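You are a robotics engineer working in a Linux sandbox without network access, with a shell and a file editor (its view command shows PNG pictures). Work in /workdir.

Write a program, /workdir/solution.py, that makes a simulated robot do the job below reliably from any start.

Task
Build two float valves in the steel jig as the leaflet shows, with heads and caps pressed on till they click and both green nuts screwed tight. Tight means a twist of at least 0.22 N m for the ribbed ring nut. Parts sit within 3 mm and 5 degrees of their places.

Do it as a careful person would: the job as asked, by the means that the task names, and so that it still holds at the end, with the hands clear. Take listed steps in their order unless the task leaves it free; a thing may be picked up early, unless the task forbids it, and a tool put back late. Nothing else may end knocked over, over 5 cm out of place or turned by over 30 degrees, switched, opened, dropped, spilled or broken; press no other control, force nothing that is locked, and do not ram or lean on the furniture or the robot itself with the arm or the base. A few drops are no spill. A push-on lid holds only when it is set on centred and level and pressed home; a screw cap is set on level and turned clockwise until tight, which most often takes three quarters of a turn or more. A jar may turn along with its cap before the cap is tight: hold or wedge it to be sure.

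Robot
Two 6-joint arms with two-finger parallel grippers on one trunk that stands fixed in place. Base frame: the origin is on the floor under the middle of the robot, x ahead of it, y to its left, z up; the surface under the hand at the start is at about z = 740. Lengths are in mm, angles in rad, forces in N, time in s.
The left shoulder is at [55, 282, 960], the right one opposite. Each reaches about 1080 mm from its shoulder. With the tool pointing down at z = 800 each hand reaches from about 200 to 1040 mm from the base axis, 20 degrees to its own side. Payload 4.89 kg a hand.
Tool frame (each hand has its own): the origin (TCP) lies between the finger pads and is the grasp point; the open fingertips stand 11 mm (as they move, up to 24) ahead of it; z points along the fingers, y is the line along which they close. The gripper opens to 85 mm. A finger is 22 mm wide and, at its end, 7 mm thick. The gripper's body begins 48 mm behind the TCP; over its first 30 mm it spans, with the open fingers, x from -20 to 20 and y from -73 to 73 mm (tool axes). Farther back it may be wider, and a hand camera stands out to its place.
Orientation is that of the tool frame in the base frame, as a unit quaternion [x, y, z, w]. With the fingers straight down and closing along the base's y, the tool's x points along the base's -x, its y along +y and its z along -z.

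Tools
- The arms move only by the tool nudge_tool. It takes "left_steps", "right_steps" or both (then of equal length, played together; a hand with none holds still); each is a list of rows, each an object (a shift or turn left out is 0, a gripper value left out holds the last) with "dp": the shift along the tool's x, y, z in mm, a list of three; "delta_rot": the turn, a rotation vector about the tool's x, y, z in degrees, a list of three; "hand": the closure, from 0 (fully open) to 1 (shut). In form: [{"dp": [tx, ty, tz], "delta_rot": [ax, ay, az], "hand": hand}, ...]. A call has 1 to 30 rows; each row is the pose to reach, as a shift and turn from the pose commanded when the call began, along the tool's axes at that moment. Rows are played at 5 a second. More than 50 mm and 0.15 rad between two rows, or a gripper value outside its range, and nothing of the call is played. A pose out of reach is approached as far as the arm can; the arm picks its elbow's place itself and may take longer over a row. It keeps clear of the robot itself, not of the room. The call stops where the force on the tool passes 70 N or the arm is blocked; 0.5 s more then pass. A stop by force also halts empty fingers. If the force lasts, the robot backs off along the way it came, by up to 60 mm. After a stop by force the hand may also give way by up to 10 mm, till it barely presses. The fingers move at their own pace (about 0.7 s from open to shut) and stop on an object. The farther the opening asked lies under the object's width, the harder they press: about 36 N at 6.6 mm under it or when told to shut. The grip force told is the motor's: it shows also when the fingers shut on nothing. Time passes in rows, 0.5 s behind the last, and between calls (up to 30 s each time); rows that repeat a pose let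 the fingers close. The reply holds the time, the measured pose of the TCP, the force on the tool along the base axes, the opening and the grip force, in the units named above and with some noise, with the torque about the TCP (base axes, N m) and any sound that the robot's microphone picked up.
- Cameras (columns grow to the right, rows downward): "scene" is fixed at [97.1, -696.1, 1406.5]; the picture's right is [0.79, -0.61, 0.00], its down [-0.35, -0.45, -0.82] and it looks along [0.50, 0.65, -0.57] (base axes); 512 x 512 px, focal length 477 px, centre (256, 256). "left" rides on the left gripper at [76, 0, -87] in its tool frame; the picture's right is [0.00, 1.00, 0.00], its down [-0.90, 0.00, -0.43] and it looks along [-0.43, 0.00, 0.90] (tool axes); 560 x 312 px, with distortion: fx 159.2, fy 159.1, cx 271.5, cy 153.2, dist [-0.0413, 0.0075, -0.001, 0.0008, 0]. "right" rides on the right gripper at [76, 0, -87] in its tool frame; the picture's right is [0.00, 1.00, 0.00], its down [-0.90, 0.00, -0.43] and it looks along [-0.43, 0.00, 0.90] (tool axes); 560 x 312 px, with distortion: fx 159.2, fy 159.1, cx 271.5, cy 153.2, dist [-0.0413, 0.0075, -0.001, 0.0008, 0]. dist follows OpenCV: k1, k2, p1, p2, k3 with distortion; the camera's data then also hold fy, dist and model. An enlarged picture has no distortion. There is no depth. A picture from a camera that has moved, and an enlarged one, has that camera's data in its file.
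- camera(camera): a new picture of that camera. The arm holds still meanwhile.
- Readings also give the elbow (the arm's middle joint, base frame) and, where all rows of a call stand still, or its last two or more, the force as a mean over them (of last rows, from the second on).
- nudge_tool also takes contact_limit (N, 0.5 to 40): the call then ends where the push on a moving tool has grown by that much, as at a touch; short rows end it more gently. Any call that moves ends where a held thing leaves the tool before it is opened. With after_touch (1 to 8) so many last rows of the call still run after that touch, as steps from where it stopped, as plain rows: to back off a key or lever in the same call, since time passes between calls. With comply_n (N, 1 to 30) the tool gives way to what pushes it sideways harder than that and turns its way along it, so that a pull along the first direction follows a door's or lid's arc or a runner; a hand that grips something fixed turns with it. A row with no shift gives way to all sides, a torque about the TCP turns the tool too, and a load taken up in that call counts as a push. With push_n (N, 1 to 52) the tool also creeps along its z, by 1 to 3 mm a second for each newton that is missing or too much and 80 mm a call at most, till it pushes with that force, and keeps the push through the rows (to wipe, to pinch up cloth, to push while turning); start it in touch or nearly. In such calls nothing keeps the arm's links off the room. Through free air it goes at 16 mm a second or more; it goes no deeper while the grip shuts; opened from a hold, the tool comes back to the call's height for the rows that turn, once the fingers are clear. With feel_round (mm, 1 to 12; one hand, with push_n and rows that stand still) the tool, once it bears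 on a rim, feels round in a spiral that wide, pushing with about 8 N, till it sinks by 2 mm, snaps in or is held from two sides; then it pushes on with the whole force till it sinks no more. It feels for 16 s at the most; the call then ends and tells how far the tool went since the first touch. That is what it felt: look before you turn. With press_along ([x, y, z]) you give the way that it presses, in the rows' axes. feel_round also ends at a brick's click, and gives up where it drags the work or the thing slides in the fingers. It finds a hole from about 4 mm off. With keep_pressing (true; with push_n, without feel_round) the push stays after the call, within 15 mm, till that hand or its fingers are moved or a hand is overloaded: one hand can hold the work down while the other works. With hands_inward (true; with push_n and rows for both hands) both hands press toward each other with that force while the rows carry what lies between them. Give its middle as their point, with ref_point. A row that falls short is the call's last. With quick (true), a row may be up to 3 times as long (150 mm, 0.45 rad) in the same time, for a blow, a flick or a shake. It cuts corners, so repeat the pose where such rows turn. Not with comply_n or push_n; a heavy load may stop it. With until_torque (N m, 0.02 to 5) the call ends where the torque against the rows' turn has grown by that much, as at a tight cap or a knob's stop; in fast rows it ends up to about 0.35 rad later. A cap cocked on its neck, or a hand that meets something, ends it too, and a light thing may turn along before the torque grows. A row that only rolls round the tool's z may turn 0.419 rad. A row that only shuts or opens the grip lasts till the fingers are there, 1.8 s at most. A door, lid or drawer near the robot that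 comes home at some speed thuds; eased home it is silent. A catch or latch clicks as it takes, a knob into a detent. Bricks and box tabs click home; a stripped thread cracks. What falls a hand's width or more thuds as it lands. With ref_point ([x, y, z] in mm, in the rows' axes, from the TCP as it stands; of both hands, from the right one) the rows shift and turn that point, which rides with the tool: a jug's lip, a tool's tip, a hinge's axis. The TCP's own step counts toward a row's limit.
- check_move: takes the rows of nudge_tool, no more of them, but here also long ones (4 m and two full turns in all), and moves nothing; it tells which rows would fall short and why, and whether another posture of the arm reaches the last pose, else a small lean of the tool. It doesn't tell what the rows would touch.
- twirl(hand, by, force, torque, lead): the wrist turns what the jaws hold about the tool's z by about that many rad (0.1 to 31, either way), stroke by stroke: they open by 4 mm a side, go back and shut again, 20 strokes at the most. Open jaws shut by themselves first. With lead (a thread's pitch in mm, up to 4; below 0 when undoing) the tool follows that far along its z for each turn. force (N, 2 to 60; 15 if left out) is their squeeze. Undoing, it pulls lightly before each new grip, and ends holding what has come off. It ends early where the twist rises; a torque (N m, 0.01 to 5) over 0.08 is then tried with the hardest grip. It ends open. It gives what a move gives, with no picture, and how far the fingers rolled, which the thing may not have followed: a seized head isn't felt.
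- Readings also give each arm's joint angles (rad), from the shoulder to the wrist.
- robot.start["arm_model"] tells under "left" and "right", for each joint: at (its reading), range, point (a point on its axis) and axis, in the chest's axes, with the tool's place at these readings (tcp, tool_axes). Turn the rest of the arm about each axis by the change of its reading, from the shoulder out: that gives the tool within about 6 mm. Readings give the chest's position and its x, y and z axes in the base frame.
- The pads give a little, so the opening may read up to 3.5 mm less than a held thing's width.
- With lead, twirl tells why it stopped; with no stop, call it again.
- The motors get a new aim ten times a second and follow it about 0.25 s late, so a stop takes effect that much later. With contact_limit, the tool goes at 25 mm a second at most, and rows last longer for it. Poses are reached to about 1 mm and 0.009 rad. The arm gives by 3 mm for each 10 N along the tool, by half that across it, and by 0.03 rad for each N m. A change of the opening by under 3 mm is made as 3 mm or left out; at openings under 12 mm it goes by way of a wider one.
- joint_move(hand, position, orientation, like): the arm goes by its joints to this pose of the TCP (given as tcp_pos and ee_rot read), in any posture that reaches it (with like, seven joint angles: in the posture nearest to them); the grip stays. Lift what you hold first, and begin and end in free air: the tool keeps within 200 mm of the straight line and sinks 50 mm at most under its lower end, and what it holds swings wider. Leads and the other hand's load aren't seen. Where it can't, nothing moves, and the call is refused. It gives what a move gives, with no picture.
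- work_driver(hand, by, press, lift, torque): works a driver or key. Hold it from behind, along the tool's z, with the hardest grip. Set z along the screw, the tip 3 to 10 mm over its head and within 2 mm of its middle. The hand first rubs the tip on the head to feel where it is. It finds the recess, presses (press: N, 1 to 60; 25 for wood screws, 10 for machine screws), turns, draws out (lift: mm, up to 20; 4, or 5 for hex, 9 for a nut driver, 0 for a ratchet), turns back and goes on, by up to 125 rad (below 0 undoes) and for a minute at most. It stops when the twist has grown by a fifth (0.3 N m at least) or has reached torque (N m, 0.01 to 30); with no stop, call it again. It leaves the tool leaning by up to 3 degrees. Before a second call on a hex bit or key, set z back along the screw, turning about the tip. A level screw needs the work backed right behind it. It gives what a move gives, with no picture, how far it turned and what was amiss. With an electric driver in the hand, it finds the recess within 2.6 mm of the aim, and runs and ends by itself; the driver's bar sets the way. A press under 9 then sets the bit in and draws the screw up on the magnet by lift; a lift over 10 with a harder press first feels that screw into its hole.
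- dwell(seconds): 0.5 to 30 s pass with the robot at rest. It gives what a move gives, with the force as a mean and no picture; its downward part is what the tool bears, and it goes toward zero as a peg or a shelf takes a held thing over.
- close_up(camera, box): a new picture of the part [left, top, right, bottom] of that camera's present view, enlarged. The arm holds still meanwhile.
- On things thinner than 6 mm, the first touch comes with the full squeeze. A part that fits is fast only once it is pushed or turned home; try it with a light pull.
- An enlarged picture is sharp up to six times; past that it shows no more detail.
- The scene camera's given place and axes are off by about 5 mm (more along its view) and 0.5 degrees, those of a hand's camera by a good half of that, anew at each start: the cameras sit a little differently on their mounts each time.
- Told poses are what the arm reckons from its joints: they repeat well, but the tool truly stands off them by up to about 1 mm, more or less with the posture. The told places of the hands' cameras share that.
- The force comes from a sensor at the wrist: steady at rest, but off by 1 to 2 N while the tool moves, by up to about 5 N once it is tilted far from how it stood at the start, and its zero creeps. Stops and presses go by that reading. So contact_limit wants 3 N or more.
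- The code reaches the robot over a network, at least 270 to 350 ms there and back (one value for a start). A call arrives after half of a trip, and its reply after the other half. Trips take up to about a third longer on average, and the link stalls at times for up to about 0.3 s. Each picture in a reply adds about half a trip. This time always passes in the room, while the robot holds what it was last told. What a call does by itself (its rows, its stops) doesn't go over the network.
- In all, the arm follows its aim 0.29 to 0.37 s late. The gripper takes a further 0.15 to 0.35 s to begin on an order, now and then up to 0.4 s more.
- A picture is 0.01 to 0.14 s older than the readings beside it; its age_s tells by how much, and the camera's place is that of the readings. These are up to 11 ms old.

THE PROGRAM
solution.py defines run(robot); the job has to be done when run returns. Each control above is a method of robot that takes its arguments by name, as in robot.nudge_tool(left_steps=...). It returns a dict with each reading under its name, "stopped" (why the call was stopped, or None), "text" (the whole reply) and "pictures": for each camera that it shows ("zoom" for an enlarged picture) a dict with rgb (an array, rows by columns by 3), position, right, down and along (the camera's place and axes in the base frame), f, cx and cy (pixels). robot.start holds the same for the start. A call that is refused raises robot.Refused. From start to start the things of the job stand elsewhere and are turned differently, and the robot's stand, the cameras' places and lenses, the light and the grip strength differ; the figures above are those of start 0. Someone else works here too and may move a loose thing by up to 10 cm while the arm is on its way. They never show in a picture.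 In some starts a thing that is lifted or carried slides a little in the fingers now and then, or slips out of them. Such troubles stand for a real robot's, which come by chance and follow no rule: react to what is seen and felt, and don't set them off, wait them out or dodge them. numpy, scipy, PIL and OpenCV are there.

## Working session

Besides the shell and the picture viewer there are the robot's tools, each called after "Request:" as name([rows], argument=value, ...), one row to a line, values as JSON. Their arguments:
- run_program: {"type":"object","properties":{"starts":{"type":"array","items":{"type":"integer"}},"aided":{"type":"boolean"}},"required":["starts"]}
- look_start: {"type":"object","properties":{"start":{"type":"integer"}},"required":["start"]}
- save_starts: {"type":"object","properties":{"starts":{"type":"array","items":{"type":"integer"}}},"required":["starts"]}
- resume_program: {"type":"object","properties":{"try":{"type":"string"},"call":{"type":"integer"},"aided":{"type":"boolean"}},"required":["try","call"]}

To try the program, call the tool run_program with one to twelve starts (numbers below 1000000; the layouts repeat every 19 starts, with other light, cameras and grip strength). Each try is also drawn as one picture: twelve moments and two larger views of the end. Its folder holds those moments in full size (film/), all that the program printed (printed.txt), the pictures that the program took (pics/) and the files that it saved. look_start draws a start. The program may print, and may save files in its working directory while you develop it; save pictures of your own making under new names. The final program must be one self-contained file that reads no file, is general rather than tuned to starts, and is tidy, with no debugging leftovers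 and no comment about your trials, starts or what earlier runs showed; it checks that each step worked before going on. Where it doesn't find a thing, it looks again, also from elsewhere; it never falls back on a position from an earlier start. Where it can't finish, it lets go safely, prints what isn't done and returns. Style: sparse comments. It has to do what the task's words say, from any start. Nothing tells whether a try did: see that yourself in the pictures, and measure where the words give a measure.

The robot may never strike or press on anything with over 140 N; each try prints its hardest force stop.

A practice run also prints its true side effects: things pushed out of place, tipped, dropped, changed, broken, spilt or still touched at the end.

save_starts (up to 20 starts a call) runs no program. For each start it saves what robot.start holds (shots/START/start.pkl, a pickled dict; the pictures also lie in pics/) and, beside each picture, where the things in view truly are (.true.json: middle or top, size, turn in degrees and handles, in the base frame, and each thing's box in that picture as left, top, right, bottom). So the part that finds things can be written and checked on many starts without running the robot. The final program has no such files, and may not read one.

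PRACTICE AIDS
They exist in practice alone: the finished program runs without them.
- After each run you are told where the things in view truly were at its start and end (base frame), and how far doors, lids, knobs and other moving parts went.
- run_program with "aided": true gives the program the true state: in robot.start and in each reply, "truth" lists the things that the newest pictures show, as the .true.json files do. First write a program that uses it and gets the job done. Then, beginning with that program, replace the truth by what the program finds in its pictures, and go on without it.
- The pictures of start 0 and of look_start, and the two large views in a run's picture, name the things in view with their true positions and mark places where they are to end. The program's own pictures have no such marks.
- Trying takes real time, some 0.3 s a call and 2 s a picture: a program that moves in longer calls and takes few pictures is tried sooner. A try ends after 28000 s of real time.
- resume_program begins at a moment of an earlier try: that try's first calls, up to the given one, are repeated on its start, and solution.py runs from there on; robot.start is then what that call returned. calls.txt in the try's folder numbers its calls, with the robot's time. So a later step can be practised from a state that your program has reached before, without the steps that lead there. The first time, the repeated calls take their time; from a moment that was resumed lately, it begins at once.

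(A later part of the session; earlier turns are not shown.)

```bash
cd /workdir && cat src/20_view.py src/25_fit.py
```

```text
class View:
    """An enlarged picture of a hand's camera."""

    def __init__(self, picture, hand):
        self.hand, self.opening = hand, hand.opening
        self.rgb = np.asarray(picture["rgb"])
        self.size = np.array(self.rgb.shape[1::-1])
        self.f, self.centre = picture["f"], np.array([picture["cx"], picture["cy"]]) - 0.5
        axes = np.array([picture["right"], picture["down"], picture["along"]]).T
        self.tool = Pose(picture["position"] + hand.shift, Rotation.from_matrix(axes).as_matrix()) @ MOUNT.inv()
        note_view(self, picture)
        self.shares = {}

    @property
    def camera(self):
        return self.tool @ self.hand.mount

    def project(self, points):
        local = self.camera.inv() @ points
        return self.f * local[..., :2] / np.maximum(local[..., 2:], 1) + self.centre

    def shows(self, points, margin=2):
        pixels = self.project(points)
        return ((pixels > margin) & (pixels < self.size - 1 - margin)).all(-1)

    def footprint(self, z):
        """Where the picture's corners lie on a level plane."""
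        camera = self.camera
        rays = np.c_[(np.array([[0, 0], [0, 1], [1, 0], [1, 1]]) * self.size - self.centre) / self.f, np.ones(4)] @ camera.R.T
        return camera.p[:2] + rays[:, :2] * (camera.p[2] - z) / np.maximum(-rays[:, 2:], 0.01)

    def flatten(self, image, origin, step, size, **options):
        """The picture laid onto a level grid that begins at `origin`."""
        back = self.camera.inv()
        lens = np.array([[self.f, 0, self.centre[0]], [0, self.f, self.centre[1]], [0, 0, 1]])
        H = lens @ np.c_[back.R[:, :2] * step, back @ origin]
        return cv2.warpPerspective(image, H, tuple(size), flags=cv2.INTER_LINEAR | cv2.WARP_INVERSE_MAP, **options)

    def covered(self, things):
        """1 at the pixels that show one of these convex things."""
        mask = np.zeros(self.size[::-1], np.float32)
        for thing in things:
            ahead = thing.cloud[(self.camera.inv() @ thing.cloud)[:, 2] > 20]
            if len(ahead):
                cv2.fillConvexPoly(mask, cv2.convexHull(self.project(ahead).round().astype(np.int32)), 1)
        return cv2.dilate(mask, np.ones((5, 5)))

    @property
    def balanced(self):
        return cv2.GaussianBlur((self.rgb * self.hand.balance).astype(np.float32), (0, 0), 0.7)

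    @cached_property
    def tones(self):
        """Lightness and two colour axes, in which equal steps are about equally plain."""
        r, g, b = cv2.split(np.log(self.balanced + 0.25))
        return cv2.merge([(r + g + b) / 3, 1.5 * (r - g), 1.2 * ((r + g) / 2 - b)])

    def share(self, colour):
        """How well each pixel fits a colour, from 0 to 1."""
        if colour not in self.shares:
            hue, saturation, value = cv2.split(cv2.cvtColor(cv2.GaussianBlur(self.balanced, (0, 0), 0.7), cv2.COLOR_RGB2HSV))
            middle, width, saturations, values = COLOURS[colour]
            fits = ramp(np.abs(wrap(hue - middle)), width + 6, width)
            for x, (a, b, c, d) in ((saturation, saturations), (value, values)):
                fits = fits * ramp(x, a, b) * ramp(x, d, c)
            self.shares = {colour: fits.astype(np.float32)}
        return self.shares[colour]

    def white_balance(self):
        """Gains that make the brightest greys neutral and the bench top's green 1."""
        pixels = cv2.GaussianBlur(self.rgb.astype(np.float32), (0, 0), 1.5).reshape(-1, 3)
        greys = pixels[np.ptp(pixels, axis=1) < 0.2 * pixels.max(1)]
        white = greys[greys.sum(1) > np.percentile(greys.sum(1), 95)].mean(0)
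        r, g, b = (pixels / white).T
        return 1 / white / np.median(g[(g > 1.06 * r) & (g > 1.04 * b)])


def sample(image, pixels):
    flat = pixels.reshape(-1, pixels.shape[-2], 2).astype(np.float32)
    found = cv2.remap(image, flat, None, cv2.INTER_LINEAR, borderMode=cv2.BORDER_REPLICATE)
    return found.reshape(pixels.shape[:-1] + image.shape[2:])


class Thing:
    def __init__(self, shape, pose):
        self.shape, self.pose = shape, pose
        self.support = self.expected = self.latest = 0

    @property
    def middle(self):
        return self.pose @ self.shape.middle

    @property
    def top(self):
        return self.pose @ (Z * self.shape.height)

    @property
    def cloud(self):
        return self.pose @ self.shape.cloud

    @property
    def tilt(self):
        return angle(self.pose.axis, Z)

    @property
    def yaw(self):
        return heading(self.pose.R[:, 0])

    def copy(self):
        return Thing(self.shape, self.pose)

    def stood_on(self, point):
        return Thing(self.shape, Pose(point, turn(Z, self.yaw)))

    def distance(self, points):
        return self.shape.distance(self.pose.inv() @ points)

    def neighbours(self, things):
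        return [other for other in things if other is not self and other.distance(self.middle) < self.shape.size + 50]

    def nearest(self, points, rays, begin, step):
        """How near to the body, or how deep into it, each ray from a point comes."""
        along = dot(self.middle - points, rays)
        half = np.sqrt(np.maximum(self.shape.size ** 2 + along ** 2 - norm(self.middle - points, axis=1) ** 2, 0))
        first = np.maximum(along - half, begin)
        meets = along + half > first
        gaps = np.full(len(points), np.inf)
        if meets.any():
            back = self.pose.inv()
            steps = first[meets, None] + np.arange(0, (along + half - first)[meets].max(), step)
            local = (back @ points[meets])[:, None] + (rays[meets] @ back.R.T)[:, None] * steps[..., None]
            gaps[meets] = self.shape.distance(local.astype(np.float32)).min(1)
        return gaps


class Edges:
    """The edges of a thing that a view should show."""

    def __init__(self, thing, view, others):
        self.thing, self.view = thing, view
        eye = view.camera.p
        rows = thing.shape.edges(thing.pose.inv() @ eye)
        rows = rows[view.shows(thing.pose @ rows[:, :3], 5)]
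        fingers = Thing(gripper(round(view.opening), False), view.tool)
        for body, depth, step in [(thing, -0.35, 1), (fingers, 0.8, 4)] + [(other, 0.3, 2) for other in others]:
            points = thing.pose @ rows[:, :3]
            rows = rows[body.nearest(points, unit(eye - points), 0.5, step) > depth]
        self.points, self.tangents, outward, self.play = rows[:, :3], rows[:, 3:6], rows[:, 6:9], rows[:, 9]
        points = thing.pose @ self.points
        across = unit(np.cross(points - eye, self.tangents @ thing.pose.R.T))
        side = np.sign(dot(across, outward @ thing.pose.R.T))
        across *= np.where(side < 0, -1, 1)[:, None]
        beside = points + across
        self.outline = (side != 0) & (thing.nearest(beside, unit(beside - eye), -2 * thing.shape.size, 1.5) > 0)
        self.across = across @ thing.pose.R

    def __len__(self):
        return len(self.points)

    def contrast(self, shifts):
        """How plainly the edges show, for each shift of the thing."""
        view, pose = self.view, self.thing.pose
        points = pose @ self.points + shifts[:, None]
        inner, outer = (view.project(points + k * self.across @ pose.R.T) for k in (-0.9, 0.9))
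        step = norm(sample(view.tones, inner) - sample(view.tones, outer), axis=-1)
        share = view.share(self.thing.shape.colour)
        drop = np.maximum(sample(share, inner) - sample(share, outer), 0)
        return (step / (step + 0.1) + drop * self.outline).sum(1)

    def match(self, reach):
        """Looks for each edge up to `reach` mm beside its place."""
        view, pose = self.view, self.thing.pose
        points = pose @ self.points
        pixels = view.project(points)
        along = unit(view.project(pose @ (self.points + 0.1 * self.tangents)) - pixels)
        normals = along[:, ::-1] * [1, -1]
        scale = dot(view.project(pose @ (self.points + self.across)) - pixels, normals)
        self.normals, self.scale = normals * np.sign(scale)[:, None], np.maximum(np.abs(scale), 0.2)
        self.width = np.maximum(reach * self.scale, 1.8)
        offsets = np.arange(-np.ceil(self.width.max()) - 3, np.ceil(self.width.max()) + 4)
        lines = pixels[:, None] + self.normals[:, None] * offsets[:, None]
        tones = sum(sample(view.tones, lines + k * along[:, None]) for k in (-1.5, 0, 1.5)) / 3
        steps = norm(tones[:, 2:] - tones[:, :-2], axis=-1)
        before, step, after = steps[:, :-2], steps[:, 1:-1], steps[:, 2:]
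        share = sample(view.share(self.thing.shape.colour), lines)
        inside = np.maximum(share[:, :-4], share[:, 1:-3])
        drop = np.clip(inside - share[:, 4:], 0, 1)
        fitting = np.where(self.outline[:, None], 0.15 + 0.25 * inside + 0.6 * drop, 1)
        offsets = offsets[2:-2] + np.clip((after - before) / (2 * np.maximum(2 * step - before - after, 1e-6)), -1, 1)
        plain = ramp(step, 0.012, 0.05) * (step >= before) * (step > after)
        merit = plain * fitting * step / (step + 0.08) * np.exp(-(offsets / self.width[:, None]) ** 2)
        best = np.arange(len(points)), merit.argmax(1)
        self.goals = pixels + self.normals * offsets[best][:, None]
        self.trust = plain[best] * np.sqrt(fitting[best]) * (np.abs(offsets[best]) < 1.3 * self.width)

    def misses(self):
        return dot(self.goals - self.view.project(self.thing.pose @ self.points), self.normals)

    def equations(self):
        """Weighted misses, and how they change with the thing's pose and with the camera's."""
        camera, points = self.view.camera, self.thing.pose @ self.points
        local = camera.inv() @ points
        pull = np.c_[self.normals, -dot(self.normals, local[:, :2]) / local[:, 2]] * self.view.f / local[:, 2:]
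        world = pull @ camera.R.T
        misses = self.misses()
        weights = self.trust / np.hypot(0.35, self.play * self.scale) / (1 + (2.2 * misses / self.width) ** 2)
        weights *= 0.4 / np.sqrt(1 + len(self) / 200)
        slopes = np.c_[world, np.cross(points - self.thing.middle, world), -pull, -np.cross(local, pull)]
        return slopes * weights[:, None], misses * weights

    def support(self):
        near = np.exp(-(self.misses() / np.hypot(1.1, 2 * self.play * self.scale)) ** 2) * self.trust
        weights = np.where(self.outline, 1, 0.5)
        return near @ weights, weights.sum()


def slide(thing, views, shifts, others=()):
    """Moves a thing by that one of the shifts which suits the views best."""
    seen = [edges for edges in (Edges(thing, view, others) for view in views) if len(edges)]
    if seen:
        thing.pose = thing.pose.shifted(shifts[sum(edges.contrast(shifts) for edges in seen).argmax()])
    return thing


def plainness(thing, views, others, usual=0.6):
    """How much plainer than usual a thing's edges show, in sum."""
    seen = [Edges(thing, view, others) for view in views]
    return sum(edges.contrast(np.zeros((1, 3)))[0] - usual * len(edges) for edges in seen if len(edges))


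def grid(*spans):
    return np.stack(np.meshgrid(*spans), -1).reshape(-1, len(spans)).astype(float)


def level_shifts(reach):
    span = np.arange(-reach, reach + 0.1, 1.2)
    return grid(span, span, [0])


def fit(thing, views, others=(), reach=5, freedom=(10, 10, 10, 20, 20, 20), frame=np.eye(3), remount=None):
    """Moves a thing till its edges lie on those in the views. `freedom` tells in mm and degrees
    how far it may be off along the axes of `frame`; `remount` also adjusts that hand's camera."""
    firmness = 1 / np.r_[freedom[:3], np.radians(freedom[3:]), [3] * 3, np.radians([0.4] * 3)]
    axes = np.eye(12)
    axes[:3, :3] = axes[3:6, 3:6] = frame.T
    count = 12 if remount else 6
    prior = (firmness[:, None] * axes)[:count, :count]
    moved, seen = np.zeros(count), []
    reaches = [reach] + [r for r in (9, 6, 4, 2.5, 1.5) if r <= reach] + [0.9, 0.9]
    for stage, reach in enumerate(reaches):
        if stage % 2 == 0:
            seen = [edges for edges in (Edges(thing, view, others) for view in views) if len(edges) > 8]
        if not seen:
            thing.support = thing.latest = 0
            return thing
        for edges in seen:
            edges.match(reach)
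        for _ in range(3):
            slopes, misses = (np.concatenate(part) for part in zip(*(edges.equations() for edges in seen)))
            slopes = slopes[:, :count]
            step = np.linalg.solve(slopes.T @ slopes + prior.T @ prior, slopes.T @ misses - prior.T @ prior @ moved)
            moved += step
            thing.pose = thing.pose.turned(spin(step[3:6]), thing.middle).shifted(step[:3])
            if remount:
                remount.mount = remount.mount @ Pose(step[6:9], spin(step[9:]))
    found, expected = np.transpose([edges.support() for edges in seen])
    thing.expected = expected.sum()
    thing.support, thing.latest = found.sum() / (thing.expected + 5), found[-1] / (expected[-1] + 5)
    return thing
```

```bash
cd /workdir && cat src/30_find.py
```

```text
def find_board(image, origin, step, halves, yaws, open_back=False):
    """How well a bright rectangle fits into a level map at best, and the pose of its middle."""
    count = int(norm(halves) / step) + 6
    cells = grid(*[np.arange(-count, count + 1) * step] * 2).reshape(2 * count + 1, -1, 2)
    best = 0, None
    for yaw in yaws:
        local = cells @ turn(Z, yaw)[:2, :2]
        beyond = (np.abs(local) - halves).max(-1)
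        inside, outside = beyond < 0, (beyond > 0) & (beyond < 15) & ((local[..., 0] < halves[0]) | (not open_back))
        kernel = inside / inside.sum() - outside / outside.sum()
        _, score, _, (i, j) = cv2.minMaxLoc(cv2.filter2D(image, -1, kernel, borderType=cv2.BORDER_CONSTANT))
        if score > best[0]:
            best = score, Pose(origin + [i * step, j * step, 0], turn(Z, yaw))
    return best


def find_jig(view):
    """The pose of the point between the sockets' tops, if the view shows the steel plate."""
    step, origin = 3, view.camera.p * [1, 1, 0] + [-150, -390, PLATE_TOP]
    steel = view.flatten(view.share("pale"), origin, step, (200, 260))
    score, pose = find_board(steel, origin, step, PLATE.halves[0, :2], range(-87, 90, 3))
    if score < 0.7:
        return None
    plate = fit(Thing(PLATE, pose @ Pose(-PLATE.middle * X)), [view], reach=6, freedom=(10, 10, 0.01, 0.01, 0.01, 5))
    return Pose([*plate.middle[:2], JIG_TOP], plate.pose.R)


def calibrate(hand, views, jig):
    """Finds how the camera sits on the hand, and where the sockets are, from views at several turns."""
    places = np.array([slide(Thing(SOCKETS, jig), [view], level_shifts(14)).pose.p[:2] for view in views])
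    slopes = np.array([np.c_[np.eye(2), -view.tool.R[:2, :2]] for view in views])
    weights = np.ones(len(views))
    for _ in range(8):
        x = np.linalg.lstsq(np.vstack(slopes * weights[:, None, None]), (places * weights[:, None]).ravel())[0]
        weights = 1 / np.hypot(2, norm(slopes @ x - places, axis=1))
    hand.mount = hand.mount.shifted([*x[2:], 0])
    sockets = Thing(SOCKETS, Pose([*x[:2], JIG_TOP], jig.R))
    for reach in (4, 1.5):
        fit(sockets, views, reach=reach, freedom=(10, 10, 10, 0.01, 0.01, 2), remount=hand)
    return sockets


class Hull:
    """For each cell of a box, which share of the views sees a colour there."""
    STEP = 3

    def __init__(self, views, images, low, high):
        self.low = np.array(low, float)
        nx, ny, nz = ((high - self.low) / self.STEP).astype(int) + 1
        self.values, self.known = np.zeros((2, nz, ny, nx), np.float32)
        for k in range(nz):
            origin, sums = self.low + Z * k * self.STEP, np.zeros((ny, nx, 2), np.float32)
            for view, image in zip(views, images):
                corners = (view.footprint(origin[2]) - origin[:2]) / self.STEP
                (i, j), (m, n) = (np.clip(end, 0, (nx, ny)).astype(int) for end in (corners.min(0), corners.max(0) + 1))
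                if m > i and n > j:
                    sums[j:n, i:m] += view.flatten(image, origin + np.array([i, j, 0]) * self.STEP, self.STEP, (m - i, n - j))
            self.values[k], self.known[k] = sums[..., 0] / np.maximum(sums[..., 1], 1e-3), ramp(sums[..., 1], 0, 2)

    def vote(self, points, weights):
        """The mean vote of the known cells at these points, from -1 to 1."""
        cells = 0
        for k, count in zip((2, 1, 0), self.known.shape):
            cell = (points[..., k] - np.float32(self.low[k] - self.STEP / 2)) / np.float32(self.STEP)
            cells = cells * count + np.clip(cell, 0, count - 1, out=cell).astype(np.int32)
        known = self.known.take(cells)
        return dot((2 * self.values.take(cells) ** 2 - 1) * known, weights) / dot(0.85 * known + 0.15, weights)

    def places(self, mask):
        return self.low + np.argwhere(mask)[:, ::-1] * self.STEP


def find_leaflet(views, low, high):
    """The leaflet, from the pale strip that its lower end makes on the bench."""
    hull = Hull(views, [evidence(view, "pale", []) for view in views], [*low[:2], MAT + 12], np.r_[high[:2], MAT + 12])
    score, strip = find_board(hull.values[0] ** 2, hull.low, Hull.STEP, (25, 210), range(-30, 31), open_back=True)
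    if score < 0.45:
        return None
    leaflet = Thing(LEAFLET, strip @ Pose([-29, 0, -12], turn(Y, -60)))
    return fit(leaflet, views, reach=9, freedom=(10, 10, 1, 0.3, 1, 3))


def find_holders(views, low, high, parts):
    """The beige cups and pegs on the mats."""
    images, holders = [evidence(view, "beige", []) for view in views], []
    for z in (MAT + 36, MAT + 7):
        hull = Hull(views, images, [*low[:2], z], np.r_[high[:2], z])
        solid = cv2.dilate((hull.values * hull.known > 0.45)[0].astype(np.uint8), np.ones((3, 3)))
        _, _, stats, centres = cv2.connectedComponentsWithStats(solid)
        for centre in centres[np.abs(stats[:, cv2.CC_STAT_AREA] - 220) < 200] * Hull.STEP + hull.low[:2]:
            things = [Thing(shape, Pose([*centre, MAT])) for shape in HOLDERS]
            seen, others = views_of_thing(things[0], views), things[0].neighbours(parts)
            for thing in things:
                slide(thing, seen, level_shifts(12), others)
                fit(thing, seen, others, reach=2.5, freedom=(5, 5, 0.5, 0.01, 0.01, 0.01))
            best = max(things, key=lambda thing: (thing.support - 0.3) * np.sqrt(thing.expected))
            if best.support > 0.45 and not any(overlap(best, other) for other in holders):
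                holders.append(best)
    return holders


def spread(points, count):
    """Indices of so many points that lie far from each other."""
    chosen, gaps = [0], np.inf
    while len(chosen) < min(count, len(points)):
        gaps = np.minimum(gaps, norm(points - points[chosen[-1]], axis=1))
        chosen.append(gaps.argmax())
    return chosen


@lru_cache(maxsize=None)
def probes(shape):
    """Points just inside a shape and round it, from its middle, and the way out at the latter."""
    low, high = shape.cloud.min(0) - 7, shape.cloud.max(0) + 7
    points = grid(*(np.arange(a, b, 1.3) for a, b in zip(low, high)))
    gaps = shape.distance(points)
    inside, outside = points[(gaps < -0.6) & (gaps > -3)], points[np.abs(gaps - 6) < 0.6]
    normals = unit(np.stack([shape.distance(outside + d) - shape.distance(outside - d) for d in np.eye(3)], -1))
    outward = dot(normals[:, :2], unit(outside[:, :2])) > -0.1
    outside, normals = outside[outward], normals[outward]
    chosen = spread(outside, 70)
    return inside[spread(inside, 60)] - shape.middle, outside[chosen] - shape.middle, normals[chosen]


def guesses(shape, hull, seeds, rng):
    """Resting poses that fill the hull and leave its surroundings empty, grouped by place, best first."""
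    def rate(R, places):
        back = R.swapaxes(-1, -2).astype(np.float32)
        body = inside @ back
        middles = (places - Z * (body[..., 2:].min(-2) - 1.5)).astype(np.float32)
        filled = hull.vote(body + middles[..., None, :], np.ones(len(inside)))
        around = hull.vote(outside @ back + middles[..., None, :], 1 - (back[..., 2] @ normals.T) ** 2)
        return middles, (filled - around) / 2
    inside, outside, normals = (x.astype(np.float32) for x in probes(shape))
    tilts = np.radians([0] * 6 + [180] * 2 + [20, 45, 60, 120, 160] * 4 + [90] * 16)
    angles = rng.uniform(-np.pi, np.pi, (len(seeds), len(tilts), 3))
    angles[..., 1] = tilts
    R = Rotation.from_euler("ZYZ", angles.reshape(-1, 3)).as_matrix().reshape(len(seeds), -1, 3, 3)
    along = rng.uniform(-0.45, 0.45, R.shape[:2] + (1,)) * shape.height * R[..., 2]
    places = (seeds[:, None] + along) * [1, 1, 0] + MAT * Z
    for scale in (1, 1, 0.8, 0.6, 0.6, 0.4, 0.3, 0.2, 0.15):
        noise = rng.normal(0, scale, (10, *R.shape[:2], 7))
        noise *= rng.random(noise.shape[:3] + (1,)) < [0.8, 0.8, 0.8, 0.6, 0.5, 0.5, 0.5]
        noise[0] = 0
        twist = noise[..., 4:] * [8 / shape.size, 8 / shape.size, 0.7]
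        twist[..., :2] *= (R[..., 2:, 2] < 0.99999) | (scale < 0.35)
        R = R @ Rotation.from_rotvec(twist.reshape(-1, 3)).as_matrix().reshape(twist.shape + (3,))
        places = places + noise[..., :3] * [6, 6, 2] + R[..., 2] * [1, 1, 0] * noise[..., 3:4] * shape.height / 8
        places[..., 2] = np.clip(places[..., 2], hull.low[2], hull.low[2] + 18)
        middles, scores = map(np.array, zip(*map(rate, R, places)))
        tops = scores.max(0)
        rows = np.argsort(-tops.max(1))[:max(25, int(0.8 * len(tops))), None]
        columns = np.argsort(-tops, 1)[rows[:, 0], :max(8, int(0.75 * tops.shape[1]))]
        R, places, middles, scores = (x[scores.argmax(0)[rows, columns], rows, columns] for x in (R, places, middles, scores))
    spots = []
    for index in zip(*np.unravel_index(np.argsort(-scores, None)[:(scores > 0.15).sum()], scores.shape)):
        thing = Thing(shape, Pose(middles[index] - R[index] @ shape.middle, R[index]))
        thing.filling = scores[index]
        spot = next((spot for spot in spots if norm(spot[0].middle - thing.middle) < 12 + 0.5 * shape.size), None)
        if spot is None:
            spots.append([thing])
        elif len(spot) < 3 and not any(alike(thing, other) for other in spot):
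            spot.append(thing)
    return spots


def alike(a, b):
    turned = a.shape is HEAD and angle(a.pose.R[:, 0], b.pose.R[:, 0]) > 45
    return not turned and 90 - abs(90 - angle(a.pose.axis, b.pose.axis)) < np.degrees(12 / a.shape.size)


def flipped(thing, views):
    other = Thing(thing.shape, thing.pose.turned(turn(thing.pose.R[:, 0], 180), thing.middle))
    return slide(other, views, np.outer(np.arange(-11, 11.1), other.pose.axis))


def stood_up(thing, views):
    other = thing.stood_on([*thing.middle[:2], thing.cloud[:, 2].min() + 2])
    return slide(other, views, grid(*[np.arange(-4.5, 4.6, 1.5)] * 2, np.arange(-8, 8.1, 2)))


def spout_turned(head, views):
    """The head turned about its axis till its spout covers what is pale in all views."""
    rolls = np.arange(0, 360, 6)
    spout = np.vstack([line(a, b, 3) + Y * side for a, b in zip(HEAD.PATH[1:], HEAD.PATH[2:]) for side in (-3.5, 0, 3.5)])
    points = np.array([head.pose @ (spout @ turn(Z, roll).T) for roll in rolls])
    pale = np.mean([sample(view.share("pale"), view.project(points)) for view in views], axis=0)
    scores = (pale ** 2 * (points[..., 2] > TABLE)).mean(1)
    roll = rolls[(scores + np.roll(scores, 1) + np.roll(scores, -1)).argmax()]
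    return Thing(HEAD, Pose(head.pose.p, head.pose.R @ turn(Z, roll)))


def seam(ring, views):
    """How plainly a float's seam shows at its place, which is nearer to the top."""
    ridges, out = [], circle(120)
    for view in views:
        facing = out[out @ unit((ring.pose.inv() @ view.camera.p) * [1, 1, 0]) > 0.6] * FLOAT.radius
        tones = sample(view.tones, view.project(ring.pose @ (facing + np.arange(31, 36.5, 0.35)[:, None, None] * Z)))
        ridges.append(norm(tones[3:-3] - (tones[:-6] + tones[6:]) / 2, axis=-1).mean(1).max())
    return np.mean(ridges)


def pinned(disc, views):
    """Poses of a diaphragm that have its steel pin where the views show a bright dot amid black."""
    points, dots = disc.middle + grid(*[np.arange(-18, 18.1, 1.2)] * 3), 0
    for view in views:
        r = round(4.2 * view.f / norm(view.camera.p - disc.middle))
        light, ring = view.tones[..., 0], cv2.circle(np.zeros((2 * r + 1,) * 2, np.uint8), (r, r), r, 1)
        dots += sample(np.maximum(light - cv2.dilate(light, ring), 0), view.project(points)) / len(views)
    pin = points[dots >= 0.9 * dots.max()].mean(0)
    note('   pin', dots.max(), pin)
    axes = (Z, unit(pin - disc.pose @ (2 * Z))) if dots.max() > 0.45 else ()
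    return [Thing(DIAPHRAGM, Pose(pin - axis * DIAPHRAGM.height, swing(Z, axis))) for axis in axes]


def leaning(tube, leaflet):
    """The poses in which a tube rests its top on the leaflet, from about the same foot."""
    foot = np.r_[tube.pose.p[:2], MAT + 4]
    gap = (leaflet.pose.inv() @ foot)[2] - 10
    if not 5 < gap < TUBE.height - 5 or leaflet.distance(foot) > gap + 15:
        return []
    R = turn(Y, 90 + np.degrees(np.arcsin(gap / TUBE.height)))
    return [Thing(TUBE, Pose(foot, leaflet.pose.R @ turn(Z, aside) @ R)) for aside in range(-60, 61, 10)]


def best_fit(things, views, others=(), reach=5):
    """The best of some guesses at a thing's pose, either way up; things mostly stand upright."""
    def fitted(thing):
        return fit(thing, views, others, reach, freedom=(10, 10, 5, 20, 20, 30))

    def merit(thing):
        sunk = max(TABLE - 2 - thing.cloud[:, 2].min(), 0)
        return (thing.support - 0.25 + 0.05 * (thing.tilt < 28) - 0.05 * sunk) * np.sqrt(thing.expected)
    best = max(map(fitted, things), key=merit)
    if best.support < 0.3:
        return best
    things = [best, fitted(flipped(best, views))]
    if best.shape is CAP:
        return max(things, key=lambda cap: plainness(cap, views, others) + 2 * len(views) * (cap.tilt < 28))
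    if best.shape is FLOAT:
        return max(things, key=lambda ring: seam(ring, views) * (1 + (ring.tilt < 28)) * (ring.support > 0.3))
    if best.shape is DIAPHRAGM:
        eye = unit(np.mean([view.camera.p for view in views], axis=0) - best.middle)
        things = [fitted(disc) for disc in pinned(best, views)] or [disc for disc in things if disc.pose.axis @ eye < 0.4] or things
    if best.shape is HEAD:
        things += [fitted(spout_turned(thing, views)) for thing in things]
    return max(things, key=merit)


def find_again(thing, views, others):
    """A loose part near to where it was last seen; exactly upright on a level if the views agree."""
    best = best_fit([slide(thing.copy(), views, level_shifts(7), others), thing.copy()], views, others)
    if min(best.support, best.latest) < 0.58:
        leans = [Thing(thing.shape, thing.pose.turned(turn(axis, 150 / thing.shape.size + 4), thing.middle))
                 for axis in circle(6)]
        things = [slide(guess, views, level_shifts(12), others) for guess in [stood_up(thing, views), *leans]]
        best = best_fit([best, *things], views, others)
    for level in (MAT, TABLE, PLATE_TOP, MAT + 6):
        if best.tilt < 12 and abs(best.pose.p[2] - level) < 2.5:
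            other = fit(best.stood_on([*best.middle[:2], level]), views, others, 2.5, (3, 3, 0.5, 0.01, 0.01, 10))
            if other.support > best.support - 0.03:
                return other
    return best


def views_of_thing(thing, views, count=5):
    """The views that show most of a thing, from directions that differ."""
    seen = np.array([view.shows(thing.cloud[::23], 5).mean() for view in views])
    good = [view for view, part in zip(views, seen) if part > 0.6 * seen.max()]
    good.sort(key=lambda view: norm(view.camera.p - thing.middle))
    good = good[:count + 2]
    return [good[i] for i in spread(np.array([view.camera.p for view in good]), count)] if good else []


def overlap(a, b):
    near = norm(a.middle - b.middle) < a.shape.size + b.shape.size
    return near and max((a.distance(b.cloud) < 0.3).mean(), (b.distance(a.cloud) < 0.3).mean()) > 0.1


def evidence(view, colour, fixed):
    """Where a view shows a loose thing of that colour, and where it could tell."""
    known = 1 - view.covered([thing for thing in fixed if thing.shape.colour == colour])
    share = view.share(colour)
    if colour == "black":
        share = cv2.dilate(cv2.morphologyEx(share, cv2.MORPH_CLOSE, np.ones((13, 13))), np.ones((3, 3)))
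    return np.dstack([share * known, known])


def candidates(shape, count, hull, views, fixed, rng):
    """Fitted poses of a shape at its likeliest places in a hull, each with a rating."""
    layers = slice(2, 22 if shape is TUBE else 10)
    plan = ((hull.values[layers] * hull.known[layers]).max(0) > (0.65 if shape.colour == "pale" else 0.45)).astype(np.float32)
    near, wide = (cv2.blur(plan, (n, n)) for n in (3, int(shape.radius * 1.3) | 1))
    points = hull.places(((near > 0.6) & (wide < 0.9))[None])
    seeds = points[np.unique(points // max(shape.radius, 15), axis=0, return_index=True)[1]]
    for spot in guesses(shape, hull, seeds, rng)[:count] if len(seeds) else ():
        first, filling, seen = spot[0], spot[0].filling, views_of_thing(spot[0], views)
        spot += leaning(first, fixed[0]) if shape is TUBE else [stood_up(first, seen)]
        thing = best_fit(spot, seen, reach=9 if shape is TUBE else 5)
        yield thing.support + 0.4 * filling, thing


def find_parts(wanted, views, low, high, fixed, enough):
    """Looks in a box for the wanted shapes; `fixed` things, the leaflet first, are no such parts."""
    rng, found, wanted = np.random.default_rng(len(views)), [], list(wanted)
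    for _ in range(2):
        rated = []
        for colour in sorted({shape.colour for shape in wanted}):
            shapes = [shape for shape in PARTS if shape in wanted and shape.colour == colour]
            top = low[2] + 30 + 2 * max(shape.size for shape in shapes)
            hull = Hull(views, [evidence(view, colour, fixed + found) for view in views], low, np.r_[high[:2], top])
            for shape in shapes:
                rated += candidates(shape, 3 + wanted.count(shape), hull, views, fixed, rng)
        for rating, thing in sorted(rated, key=lambda pair: -pair[0]):
            if rating > enough(thing) and thing.shape in wanted and not any(overlap(thing, other) for other in found + fixed):
                found.append(thing)
                wanted.remove(thing.shape)
        note('rated', [(t.shape.name, t.middle.round(), round(t.tilt), round(r, 2)) for r, t in rated if r > 0.6])
    return found
```

```bash
cd /workdir && cat src/40_hand.py src/50_plan.py
```

```text
def roll_between(start, goal):
    return heading((swing(start.axis, goal.axis) @ start.R).T @ goal.R[:, 0])


def between(start, goal, roll, step, step_angle):
    lean = rotvec(swing(start.axis, goal.axis))
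    total = np.hypot(np.degrees(norm(lean)), roll)
    n = int(np.ceil(max(norm(goal.p - start.p) / step, total / step_angle, 1e-6)))
    return [Pose(start.p + (goal.p - start.p) * t, spin(lean * t) @ start.R @ turn(Z, roll * t))
            for t in np.arange(1, n + 1) / n]


class Chain:
    """The arm's kinematics, from the model that the robot tells."""
    JOINTS = [0, 1, 3, 4, 5, 6]
    RADIUS = 62

    def __init__(self, start, side):
        model = start["arm_model"][side]
        chest = Pose(start["chest position"], np.array(start["chest axes"]).T)
        self.at = np.array(model["at"])[self.JOINTS]
        self.range = np.array(model["range"])[self.JOINTS]
        self.points = chest @ np.array(model["point"])[self.JOINTS]
        self.axes = unit(np.array(model["axis"])[self.JOINTS] @ chest.R.T)
        self.tool = chest @ Pose(model["tcp"], np.array(model["tool_axes"]).T)

    def forward(self, q):
        link, points, axes = Pose([0, 0, 0]), [], []
        for point, axis, change in zip(self.points, self.axes, q - self.at):
            points.append(link @ point)
            axes.append(link.R @ axis)
            R = spin(axis * change)
            link = link @ Pose(point - R @ point, R)
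        return link @ self.tool, np.array(points), np.array(axes)

    def balls(self, q):
        """Centres of balls that cover the forearm and the wrist."""
        tool, points, _ = self.forward(q)
        corners = [*points[2:5], tool.back(242).p, tool.back(190).p]
        return np.vstack([corners[1:4], *(line(a, b, 50) for a, b in zip(corners, corners[1:]))])

    def solve(self, goal, q):
        for _ in range(25):
            tool, points, axes = self.forward(q)
            miss = np.r_[goal.p - tool.p, 200 * cv2.Rodrigues(goal.R @ tool.R.T)[0].ravel()]
            if norm(miss) < 1:
                return q
            J = np.vstack([np.cross(axes, tool.p - points).T, 200 * axes.T])
            step = np.linalg.solve(J.T @ J + 50 * np.eye(6), J.T @ miss)
            q = q + step * min(1, 0.4 / np.abs(step).max())
        return None

    def allows(self, q):
        inside = (q > self.range[:, 0] + 0.06).all() and (q < self.range[:, 1] - 0.06).all()
        return inside and abs(np.sin(q[4])) > 0.2 and 0.25 < q[2] < 2.75

    def follow(self, start, goal, q):
        """Joint angles at the goal and the roll (degrees) that gets there within the limits."""
        roll = roll_between(start, goal)
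        for pose in between(start, goal, roll, 120, 25)[:-1] + [goal]:
            q = self.solve(pose, q)
            if q is None or not self.allows(np.r_[q[:5], 0]):
                return None
        for extra in (0, 2 * np.pi, -2 * np.pi):
            end = q + np.r_[np.zeros(5), extra * np.sign(self.axes[5] @ self.tool.axis)]
            if self.allows(end):
                return end, roll + np.degrees(extra)
        return None

    def posture(self, goal):
        """Joint angles for a pose, or None if it is out of reach."""
        way = self.follow(self.tool, goal, self.at)
        return way and way[0]


class Hand:
    def __init__(self, robot, side):
        self.robot, self.side = robot, side
        self.sign = 1 if side == "left" else -1
        self.chain = Chain(robot.start, side)
        self.lens = {key: robot.start["pictures"][side][key] for key in ("position", "f", "cx", "cy", "dist")}
        self.mount, self.balance = MOUNT, np.ones(3)
        self.bias = self.shift = np.zeros(3)
        self.held = self.grip = self.width = None
        self.sounds = []
        self.read(robot.start)
        self.bias = self.lens["position"] - self.pose @ MOUNT.p
        self.aim = self.pose = self.pose.shifted(self.bias)

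    def align(self, by):
        """Shifts this hand's idea of the base frame."""
        self.shift, self.bias = self.shift + by, self.bias + by
        self.aim, self.pose = self.aim.shifted(by), self.pose.shifted(by)

    @property
    def load(self):
        return Thing(self.held.shape, self.pose @ self.held.pose)

    @property
    def body(self):
        return Thing(gripper(round(self.opening)), self.pose)

    def read(self, reply):
        def get(name):
            return np.array(reply[f"{self.side}_{name}"], float)
        self.pose = Pose(get("tcp_pos") + self.bias, Rotation.from_quat(get("ee_rot")).as_matrix())
        self.q = get("joint angles")[Chain.JOINTS]
        self.opening, self.squeeze = float(get("opening")), float(get("gripper_force"))
        self.force, self.torque = get("wrist_force"), get("wrist_torque")
        self.sounds += [reply["heard"]] if reply.get("heard") else []
        note_reply(self, reply)
        return reply

    def call(self, control, **arguments):
        try:
            return getattr(self.robot, control)(**arguments)
        except self.robot.Refused as refusal:
            raise Trouble(f"the robot refused {control}: {refusal}") from None

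    def steps(self, poses, opening=None):
        closure = {} if opening is None else {"hand": float(np.clip(1 - opening / 85, 0, 1))}
        rows, turned = [], np.zeros(3)
        for row in (self.aim.inv() @ pose for pose in poses):
            short = np.degrees(rotvec(row.R))
            turned = min(short, short - 360 * unit(short), key=lambda vector: norm(vector - turned))
            rows.append({"dp": row.p.tolist(), "delta_rot": turned.tolist(), **closure})
        return {self.side + "_steps": rows}

    def play(self, poses, opening=None, **options):
        """Plays rows and tells why they were stopped."""
        stopped = self.read(self.call("nudge_tool", **self.steps(poses, opening), **options))["stopped"]
        self.aim = poses[-1]
        off = self.aim.inv() @ self.pose
        astray = (norm(off.p) > 5 or norm(rotvec(off.R)) > 0.04) and norm(self.force) < 8
        if stopped or astray or "push_n" in options:
            note_short(self, off, stopped)
            self.aim = self.pose
        self.check_hold()
        return stopped

    def route(self, goals, step, step_angle=8):
        """The poses on the way through the goals, leg by leg."""
        legs, at, q = [], self.aim, self.q
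        for goal in goals:
            way = self.chain.follow(at, goal, q)
            if way is None:
                raise OutOfReach(f"the {self.side} arm can't reach {goal.p.round()}")
            q, roll = way
            rolls_only = norm(goal.p - at.p) < 1e-6 and angle(at.axis, goal.axis) < 1e-3
            legs.append(between(at, goal, roll, step, 2 * step_angle if rolls_only else step_angle))
            at = goal
        return legs

    def reaches(self, goal):
        return self.chain.follow(self.aim, goal, self.q) is not None

    def approves(self, goals):
        """Whether the robot itself finds a way in reach and clear of its own body."""
        poses = [pose for leg in self.route(goals, 90, 20) for pose in leg]
        text = self.call("check_move", **self.steps(poses[:30]))["text"]
        note_check(self, text)
        return "fall short" not in text

    def move(self, *goals, opening=None, step=45):
        poses = [pose for leg in self.route(goals, step) for pose in leg + leg[-1:]]
        poses += poses[-1:]
        while poses:
            n = next((i for i, pose in enumerate(poses[:30]) if norm(rotvec(self.aim.R.T @ pose.R)) > 2.7), 30)
            start, part, poses = self.aim, poses[:n], poses[n:]
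            stopped = self.play(part, opening)
            pressed = not stopped and norm(self.force) > 14
            if stopped or pressed or norm(self.pose.p - part[-1].p) > 12:
                note("    BLOCKED", self.side, self.pose.p, part[-1].p, self.force, self.torque)
                if pressed:
                    self.play([*part[::-1], start][:5])
                raise Lost(f"the {self.side} arm met something on its way", part[-1].p)

    def settle(self, goal):
        """Goes to a pose in free air, to within the joints' stiction."""
        for _ in range(4):
            off = goal.inv() @ self.pose
            if norm(off.p[:2]) < 0.45 and abs(off.p[2]) < 0.8 and norm(rotvec(off.R)) < 0.005:
                break
            self.aim = self.pose
            self.move(goal, step=15)
        self.aim = self.pose

    def feel(self, goal, limit, step=5):
        """Goes slowly toward a pose; tells whether a touch ended the move."""
        poses = self.route([goal], step)[0]
        return any(self.play(poses[i:i + 30], contact_limit=limit) for i in range(0, len(poses), 30))

    def press_till_click(self):
        """Presses down harder step by step, rocks a held part that sticks, and tells whether it clicked."""
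        start, free = self.aim, self.force[2]
        for depth in np.arange(1.5, 32, 1.5):
            if "snap" in self.sounds or self.force[2] - free > 40:
                break
            self.play([start.shifted(-Z * depth)] * 2)
            note("   press", depth, self.pose.p, self.force)
        eased = self.aim.shifted(Z * min(9, depth))
        for around in range(0, 720, 60):
            if self.held and "snap" not in self.sounds:
                self.play([eased.turned(turn(turn(Z, around) @ X, 3), self.load.middle)] * 2)
                note("   rock", around, self.pose.p, self.force)
        self.play([Pose([*start.p[:2], self.pose.p[2]], start.R)] * 2)
        return "snap" in self.sounds

    def jaws(self, opening):
        self.play([self.aim] * 2, opening)

    def close_on(self, width):
        """Tells whether the fingers have met something of that width."""
        self.jaws(max(width - 12, 0))
        return abs(self.opening - width + 0.7) < 3 and self.squeeze > 5

    def release(self, opening):
        self.held = self.width = None
        self.jaws(opening)

    def check_hold(self):
        if self.held and (self.squeeze < 5 or self.opening < self.width - 5):
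            lost, self.held, self.width = self.load, None, None
            raise Slipped(lost)

    def twirl(self, by, torque):
        """Screws what the jaws hold; tells how far they rolled and whether the torque was reached."""
        reply = self.read(self.call("twirl", hand=self.side, by=by, force=25, torque=torque, lead=np.sign(by) * 2.0))
        self.aim = self.pose
        return abs(reply["fingers rolled"]), "torque asked" in (reply["stopped"] or "")

    def snap(self, box):
        picture = self.call("close_up", camera=self.side, box=[int(v) for v in box])["pictures"]["zoom"]
        return View(picture, self)

    def look(self, point, size):
        """An enlarged picture that shows about `size` mm round a point."""
        lens = self.lens
        x, y, depth = (self.pose @ self.mount).inv() @ point
        depth = max(depth, 30)
        r2 = min((x * x + y * y) / depth ** 2, 3)
        f = lens["f"] * (1 + lens["dist"][0] * r2 + lens["dist"][1] * r2 ** 2) / depth
        half = np.clip(size / 2 * f * np.sqrt(1 + r2), 26, 150)
        u = np.clip(lens["cx"] + f * x, half, 560 - half)
        v = np.clip(lens["cy"] + f * y, half, 312 - half)
        return self.snap([u - half, v - half, u + half, v + half])


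# The width that the pads meet, the place on the part's axis, and how far the fingertips reach past it.
HOLDS = {
    TUBE: {"top": [(22, 170, 28)], "side": [(22, h, 9) for h in (100, 118, 82, 66)], "bottom": [(20.8, 0, 25)]},
    COLLAR: {"top": [(33.8, 24, 16)], "side": [(33.8, 12, 10)]},
    GUARD: {"top": [(57, 36, 18)], "side": [(57, 18, 12)], "bottom": [(57, 0, 18)]},
    FLOAT: {"top": [(48.6, 50, 16)], "side": [(48.6, 15, 12)], "bottom": [(48.6, 0, 16)]},
    FILTER: {"top": [(12.4, 44, 9)], "side": [(13.2, h, 5.5) for h in (17, 9, 1)], "bottom": [(13.2, 0, 16)]},
    HEAD: {"top": [(40, 52, 13)], "side": [(40, 50, 10), (42, 30, 10)], "bottom": [(29.8, 0, 12)]},
    DIAPHRAGM: {"top": [(11.5, 13.7, 8)], "side": [(31.8, 2, 8)], "bottom": [(31.8, 0, 5)]},
    INSERT: {"top": [(22, 27, 16)], "side": [(37, 0, 10)], "bottom": [(37, 0, 10)]},
    NUT: {"top": [(49.4, 16, 13)], "side": [(49.4, 8, 12)], "bottom": [(49.4, 0, 12)]},
    CAP: {"top": [(28.8, 17, 13)], "side": [(28.8, 8, 9)], "bottom": [(28.8, 0, 12)]},
}
for flat in COLLAR, GUARD, FLOAT, DIAPHRAGM, INSERT, NUT, CAP:
    HOLDS[flat]["slant"] = HOLDS[flat]["top"]
# The tool's lean from the part's axis, its roll, and what that costs.
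STANCES = {
    "top": [(0, 0, 0)],
    "slant": [(lean, roll, 62 + lean) for lean in (12, 24) for roll in (0, 180)],
    "side": [(lean, roll, cost + roll / 3) for lean, cost in ((90, 100), (75, 103), (60, 120), (105, 120), (120, 145))
             for roll in (0, 180)],
    "bottom": [(180, 0, 220)],
}
Grip = namedtuple("Grip", "kind width depth pose cost opening")
CRUISE = JIG_TOP + 15


@lru_cache(maxsize=None)
def grips(shape):
    """All ways to hold a shape, each with the tool's pose in the shape's frame."""
    found = []
    for kind, holds in HOLDS[shape].items():
        for (rank, (width, height, full)), (lean, roll, cost) in product(enumerate(holds), STANCES[kind]):
            for depth, around in product((full, 0.68 * full), range(0, 360, 10 if kind in ("side", "slant") else 6)):
                R = turn(Z, around) @ turn(Y, -lean) @ DOWN @ turn(Z, roll)
                pose = Pose(Z * height, R).back(tip_ahead(width) - depth)
                plain = shape is not HEAD and kind != "slant"
                if plain or gripper(round(width + 4)).distance(pose.inv() @ shape.cloud[::3]).min() > 0:
                    own = cost + 6 * rank + 18 * (depth < full)
                    found += [Grip(kind, width, depth, pose, own + more, width + slack) for slack, more in ((13, 0), (7, 12))]
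    return found


def yaw_of(R):
    return heading(-(swing(R[:, 2], -Z) @ R)[:, 0])


def lowest(pose, opening, held=None):
    points = gripper(round(opening)).cloud
    points = np.vstack([points, held.cloud]) if held else points
    return (points @ pose.R[2]).min() + pose.p[2]


class Room:
    """What a hand has to keep clear of: things, and balls that cover the other arm."""
    FAR = 30

    def __init__(self, hand, things, balls):
        self.hand, self.balls = hand, balls
        self.tree = cKDTree(np.vstack([thing.cloud for thing in things]), balanced_tree=False, compact_nodes=False)

    def gap(self, pose, opening, held=None):
        """How near the gripper, and what it holds, come to anything."""
        body, back = gripper(round(opening)), pose.inv()
        near = back @ self.tree.data[self.tree.query_ball_point(pose @ [10, 0, -75], 115 + self.FAR)]
        gap = min(body.distance(near).min(initial=self.FAR), body.distance(back @ self.balls).min() - Chain.RADIUS)
        if held:
            gap = min(gap, self.tree.query(pose @ held.cloud[::7], distance_upper_bound=self.FAR)[0].min())
        return gap

    def arm_gap(self, q):
        balls = self.hand.chain.balls(q)
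        gaps = (self.tree.query(balls, distance_upper_bound=Chain.RADIUS + self.FAR)[0].min(), balls[:, 2].min() - MAT,
                norm(balls[:, None] - self.balls, axis=-1).min() - Chain.RADIUS, TRUNK.distance(balls).min())
        return min(gaps) - Chain.RADIUS

    def passable(self, goals, opening):
        """Whether the way through the goals is free; it may be narrow only over its ends."""
        hand, q = self.hand, self.hand.q
        try:
            poses = [pose for leg in hand.route(goals, 20) for pose in leg]
        except OutOfReach:
            return False
        ends = [(end.p[:2], min(self.gap(end, opening, hand.held) - 1.5, 6)) for end in (hand.aim, goals[-1])]
        for pose in poses:
            margin = min(18, *(gap + 0.25 * norm(pose.p[:2] - place) for place, gap in ends))
            q = hand.chain.solve(pose, q)
            if q is None or self.gap(pose, opening, hand.held) < margin or self.arm_gap(q) < 5:
                return False
        return True

    def ways(self, goal, opening, middle):
        """The free ways to a pose, the plainest first."""
        for vias in detours(self.hand.aim, goal, middle, lambda pose: lowest(pose, opening, self.hand.held)):
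            goals = [via for via, last in zip(vias, [self.hand.aim] + vias) if not same(via, last) and not same(via, goal)]
            if self.passable(goals + [goal], opening):
                yield goals + [goal]

    def best_grip(self, thing, extra=lambda grip, pose: 0):
        """The cheapest grip on a thing that the hand can reach from above, with its whole cost."""
        floor = MAT if thing.cloud[:, 2].min() > MAT - 2.5 else TABLE
        options = []
        for grip in grips(thing.shape):
            if -thing.pose.R[2] @ grip.pose.axis > np.cos(np.radians(55)):
                pose = thing.pose @ grip.pose
                cost = grip.cost + 0.02 * angle(pose.axis, -Z) ** 2 + 0.06 * abs(yaw_of(pose.R)) + extra(grip, pose)
                options.append((cost, grip, pose))
        best, least = None, np.inf
        for cost, grip, pose in sorted(options, key=lambda option: option[0]):
            if cost >= least:
                break
            tips = min(lowest(pose, opening) for opening in (grip.width, grip.opening))
            gap = self.gap(pose, grip.opening)
            cost += 4 * max(MAT + 1 - tips, 0) + 6 * max(9 - gap, 0)
            if tips < floor + 0.3 or gap < 1 or cost >= least:
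                continue
            above = [pose.back(by) for by in (15, 30, 50, approach(thing, grip))]
            cost += 8 * max(min(gap, 9) - min(self.gap(step, grip.opening) for step in above), 0)
            postures = [self.hand.chain.posture(step) for step in (pose, above[-1].back(15))] if cost < least else [None]
            if all(q is not None and self.arm_gap(q) > 8 for q in postures):
                best, least = grip, cost
        return best, least


def approach(thing, grip):
    """How far back from a grip the fingertips are well clear of the thing."""
    if grip.kind == "side":
        return grip.depth + thing.shape.radius + 30
    return tip_ahead(grip.opening) - (grip.pose.inv() @ thing.shape.cloud)[:, 2].min() + 30


def centred(pose):
    """A part's pose in the tool after the pads have pushed its axis into the plane between them."""
    return Pose(pose.p * [1, 0, 1], swing(pose.axis, unit(pose.axis * [1, 0, 1])) @ pose.R)


def same(a, b):
    return norm(a.p - b.p) < 1 and norm(a.R - b.R) < 0.01


def detours(start, goal, middle, bottom):
    """Ways between two poses: straight; up, across and down; nearer to the middle; and then at random."""
    if min(bottom(start), bottom(goal)) > CRUISE or norm(goal.p - start.p) < 110:
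        yield []
    base = max(end.p[2] + CRUISE - bottom(end) for end in (start, goal))
    for pull in (0, 0.3, 0.6):
        for z in np.arange(max(base, min(start.p[2], goal.p[2])), 1190, 35):
            a, b = (Pose([*end.p[:2] + pull * (middle - end.p)[:2], z if pull else max(z, end.p[2])], end.R)
                    for end in (start, goal))
            yield from ([a, b], [a, Pose(b.p, a.R), b], [a, Pose(a.p, b.R), b])
    rng = np.random.default_rng(0)
    for spread in np.linspace(30, 130, 200):
        a, b = (end.shifted(rng.normal(0, spread, 3) + Z * spread / 2) for end in (start, goal))
        c = Pose(middle + rng.normal(0, spread, 3), down(yaw_of(goal.R)))
        vias = [a, c, b] if rng.random() < 0.5 else [a, b]
        if min(via.p[2] for via in vias) > base:
            yield vias
```

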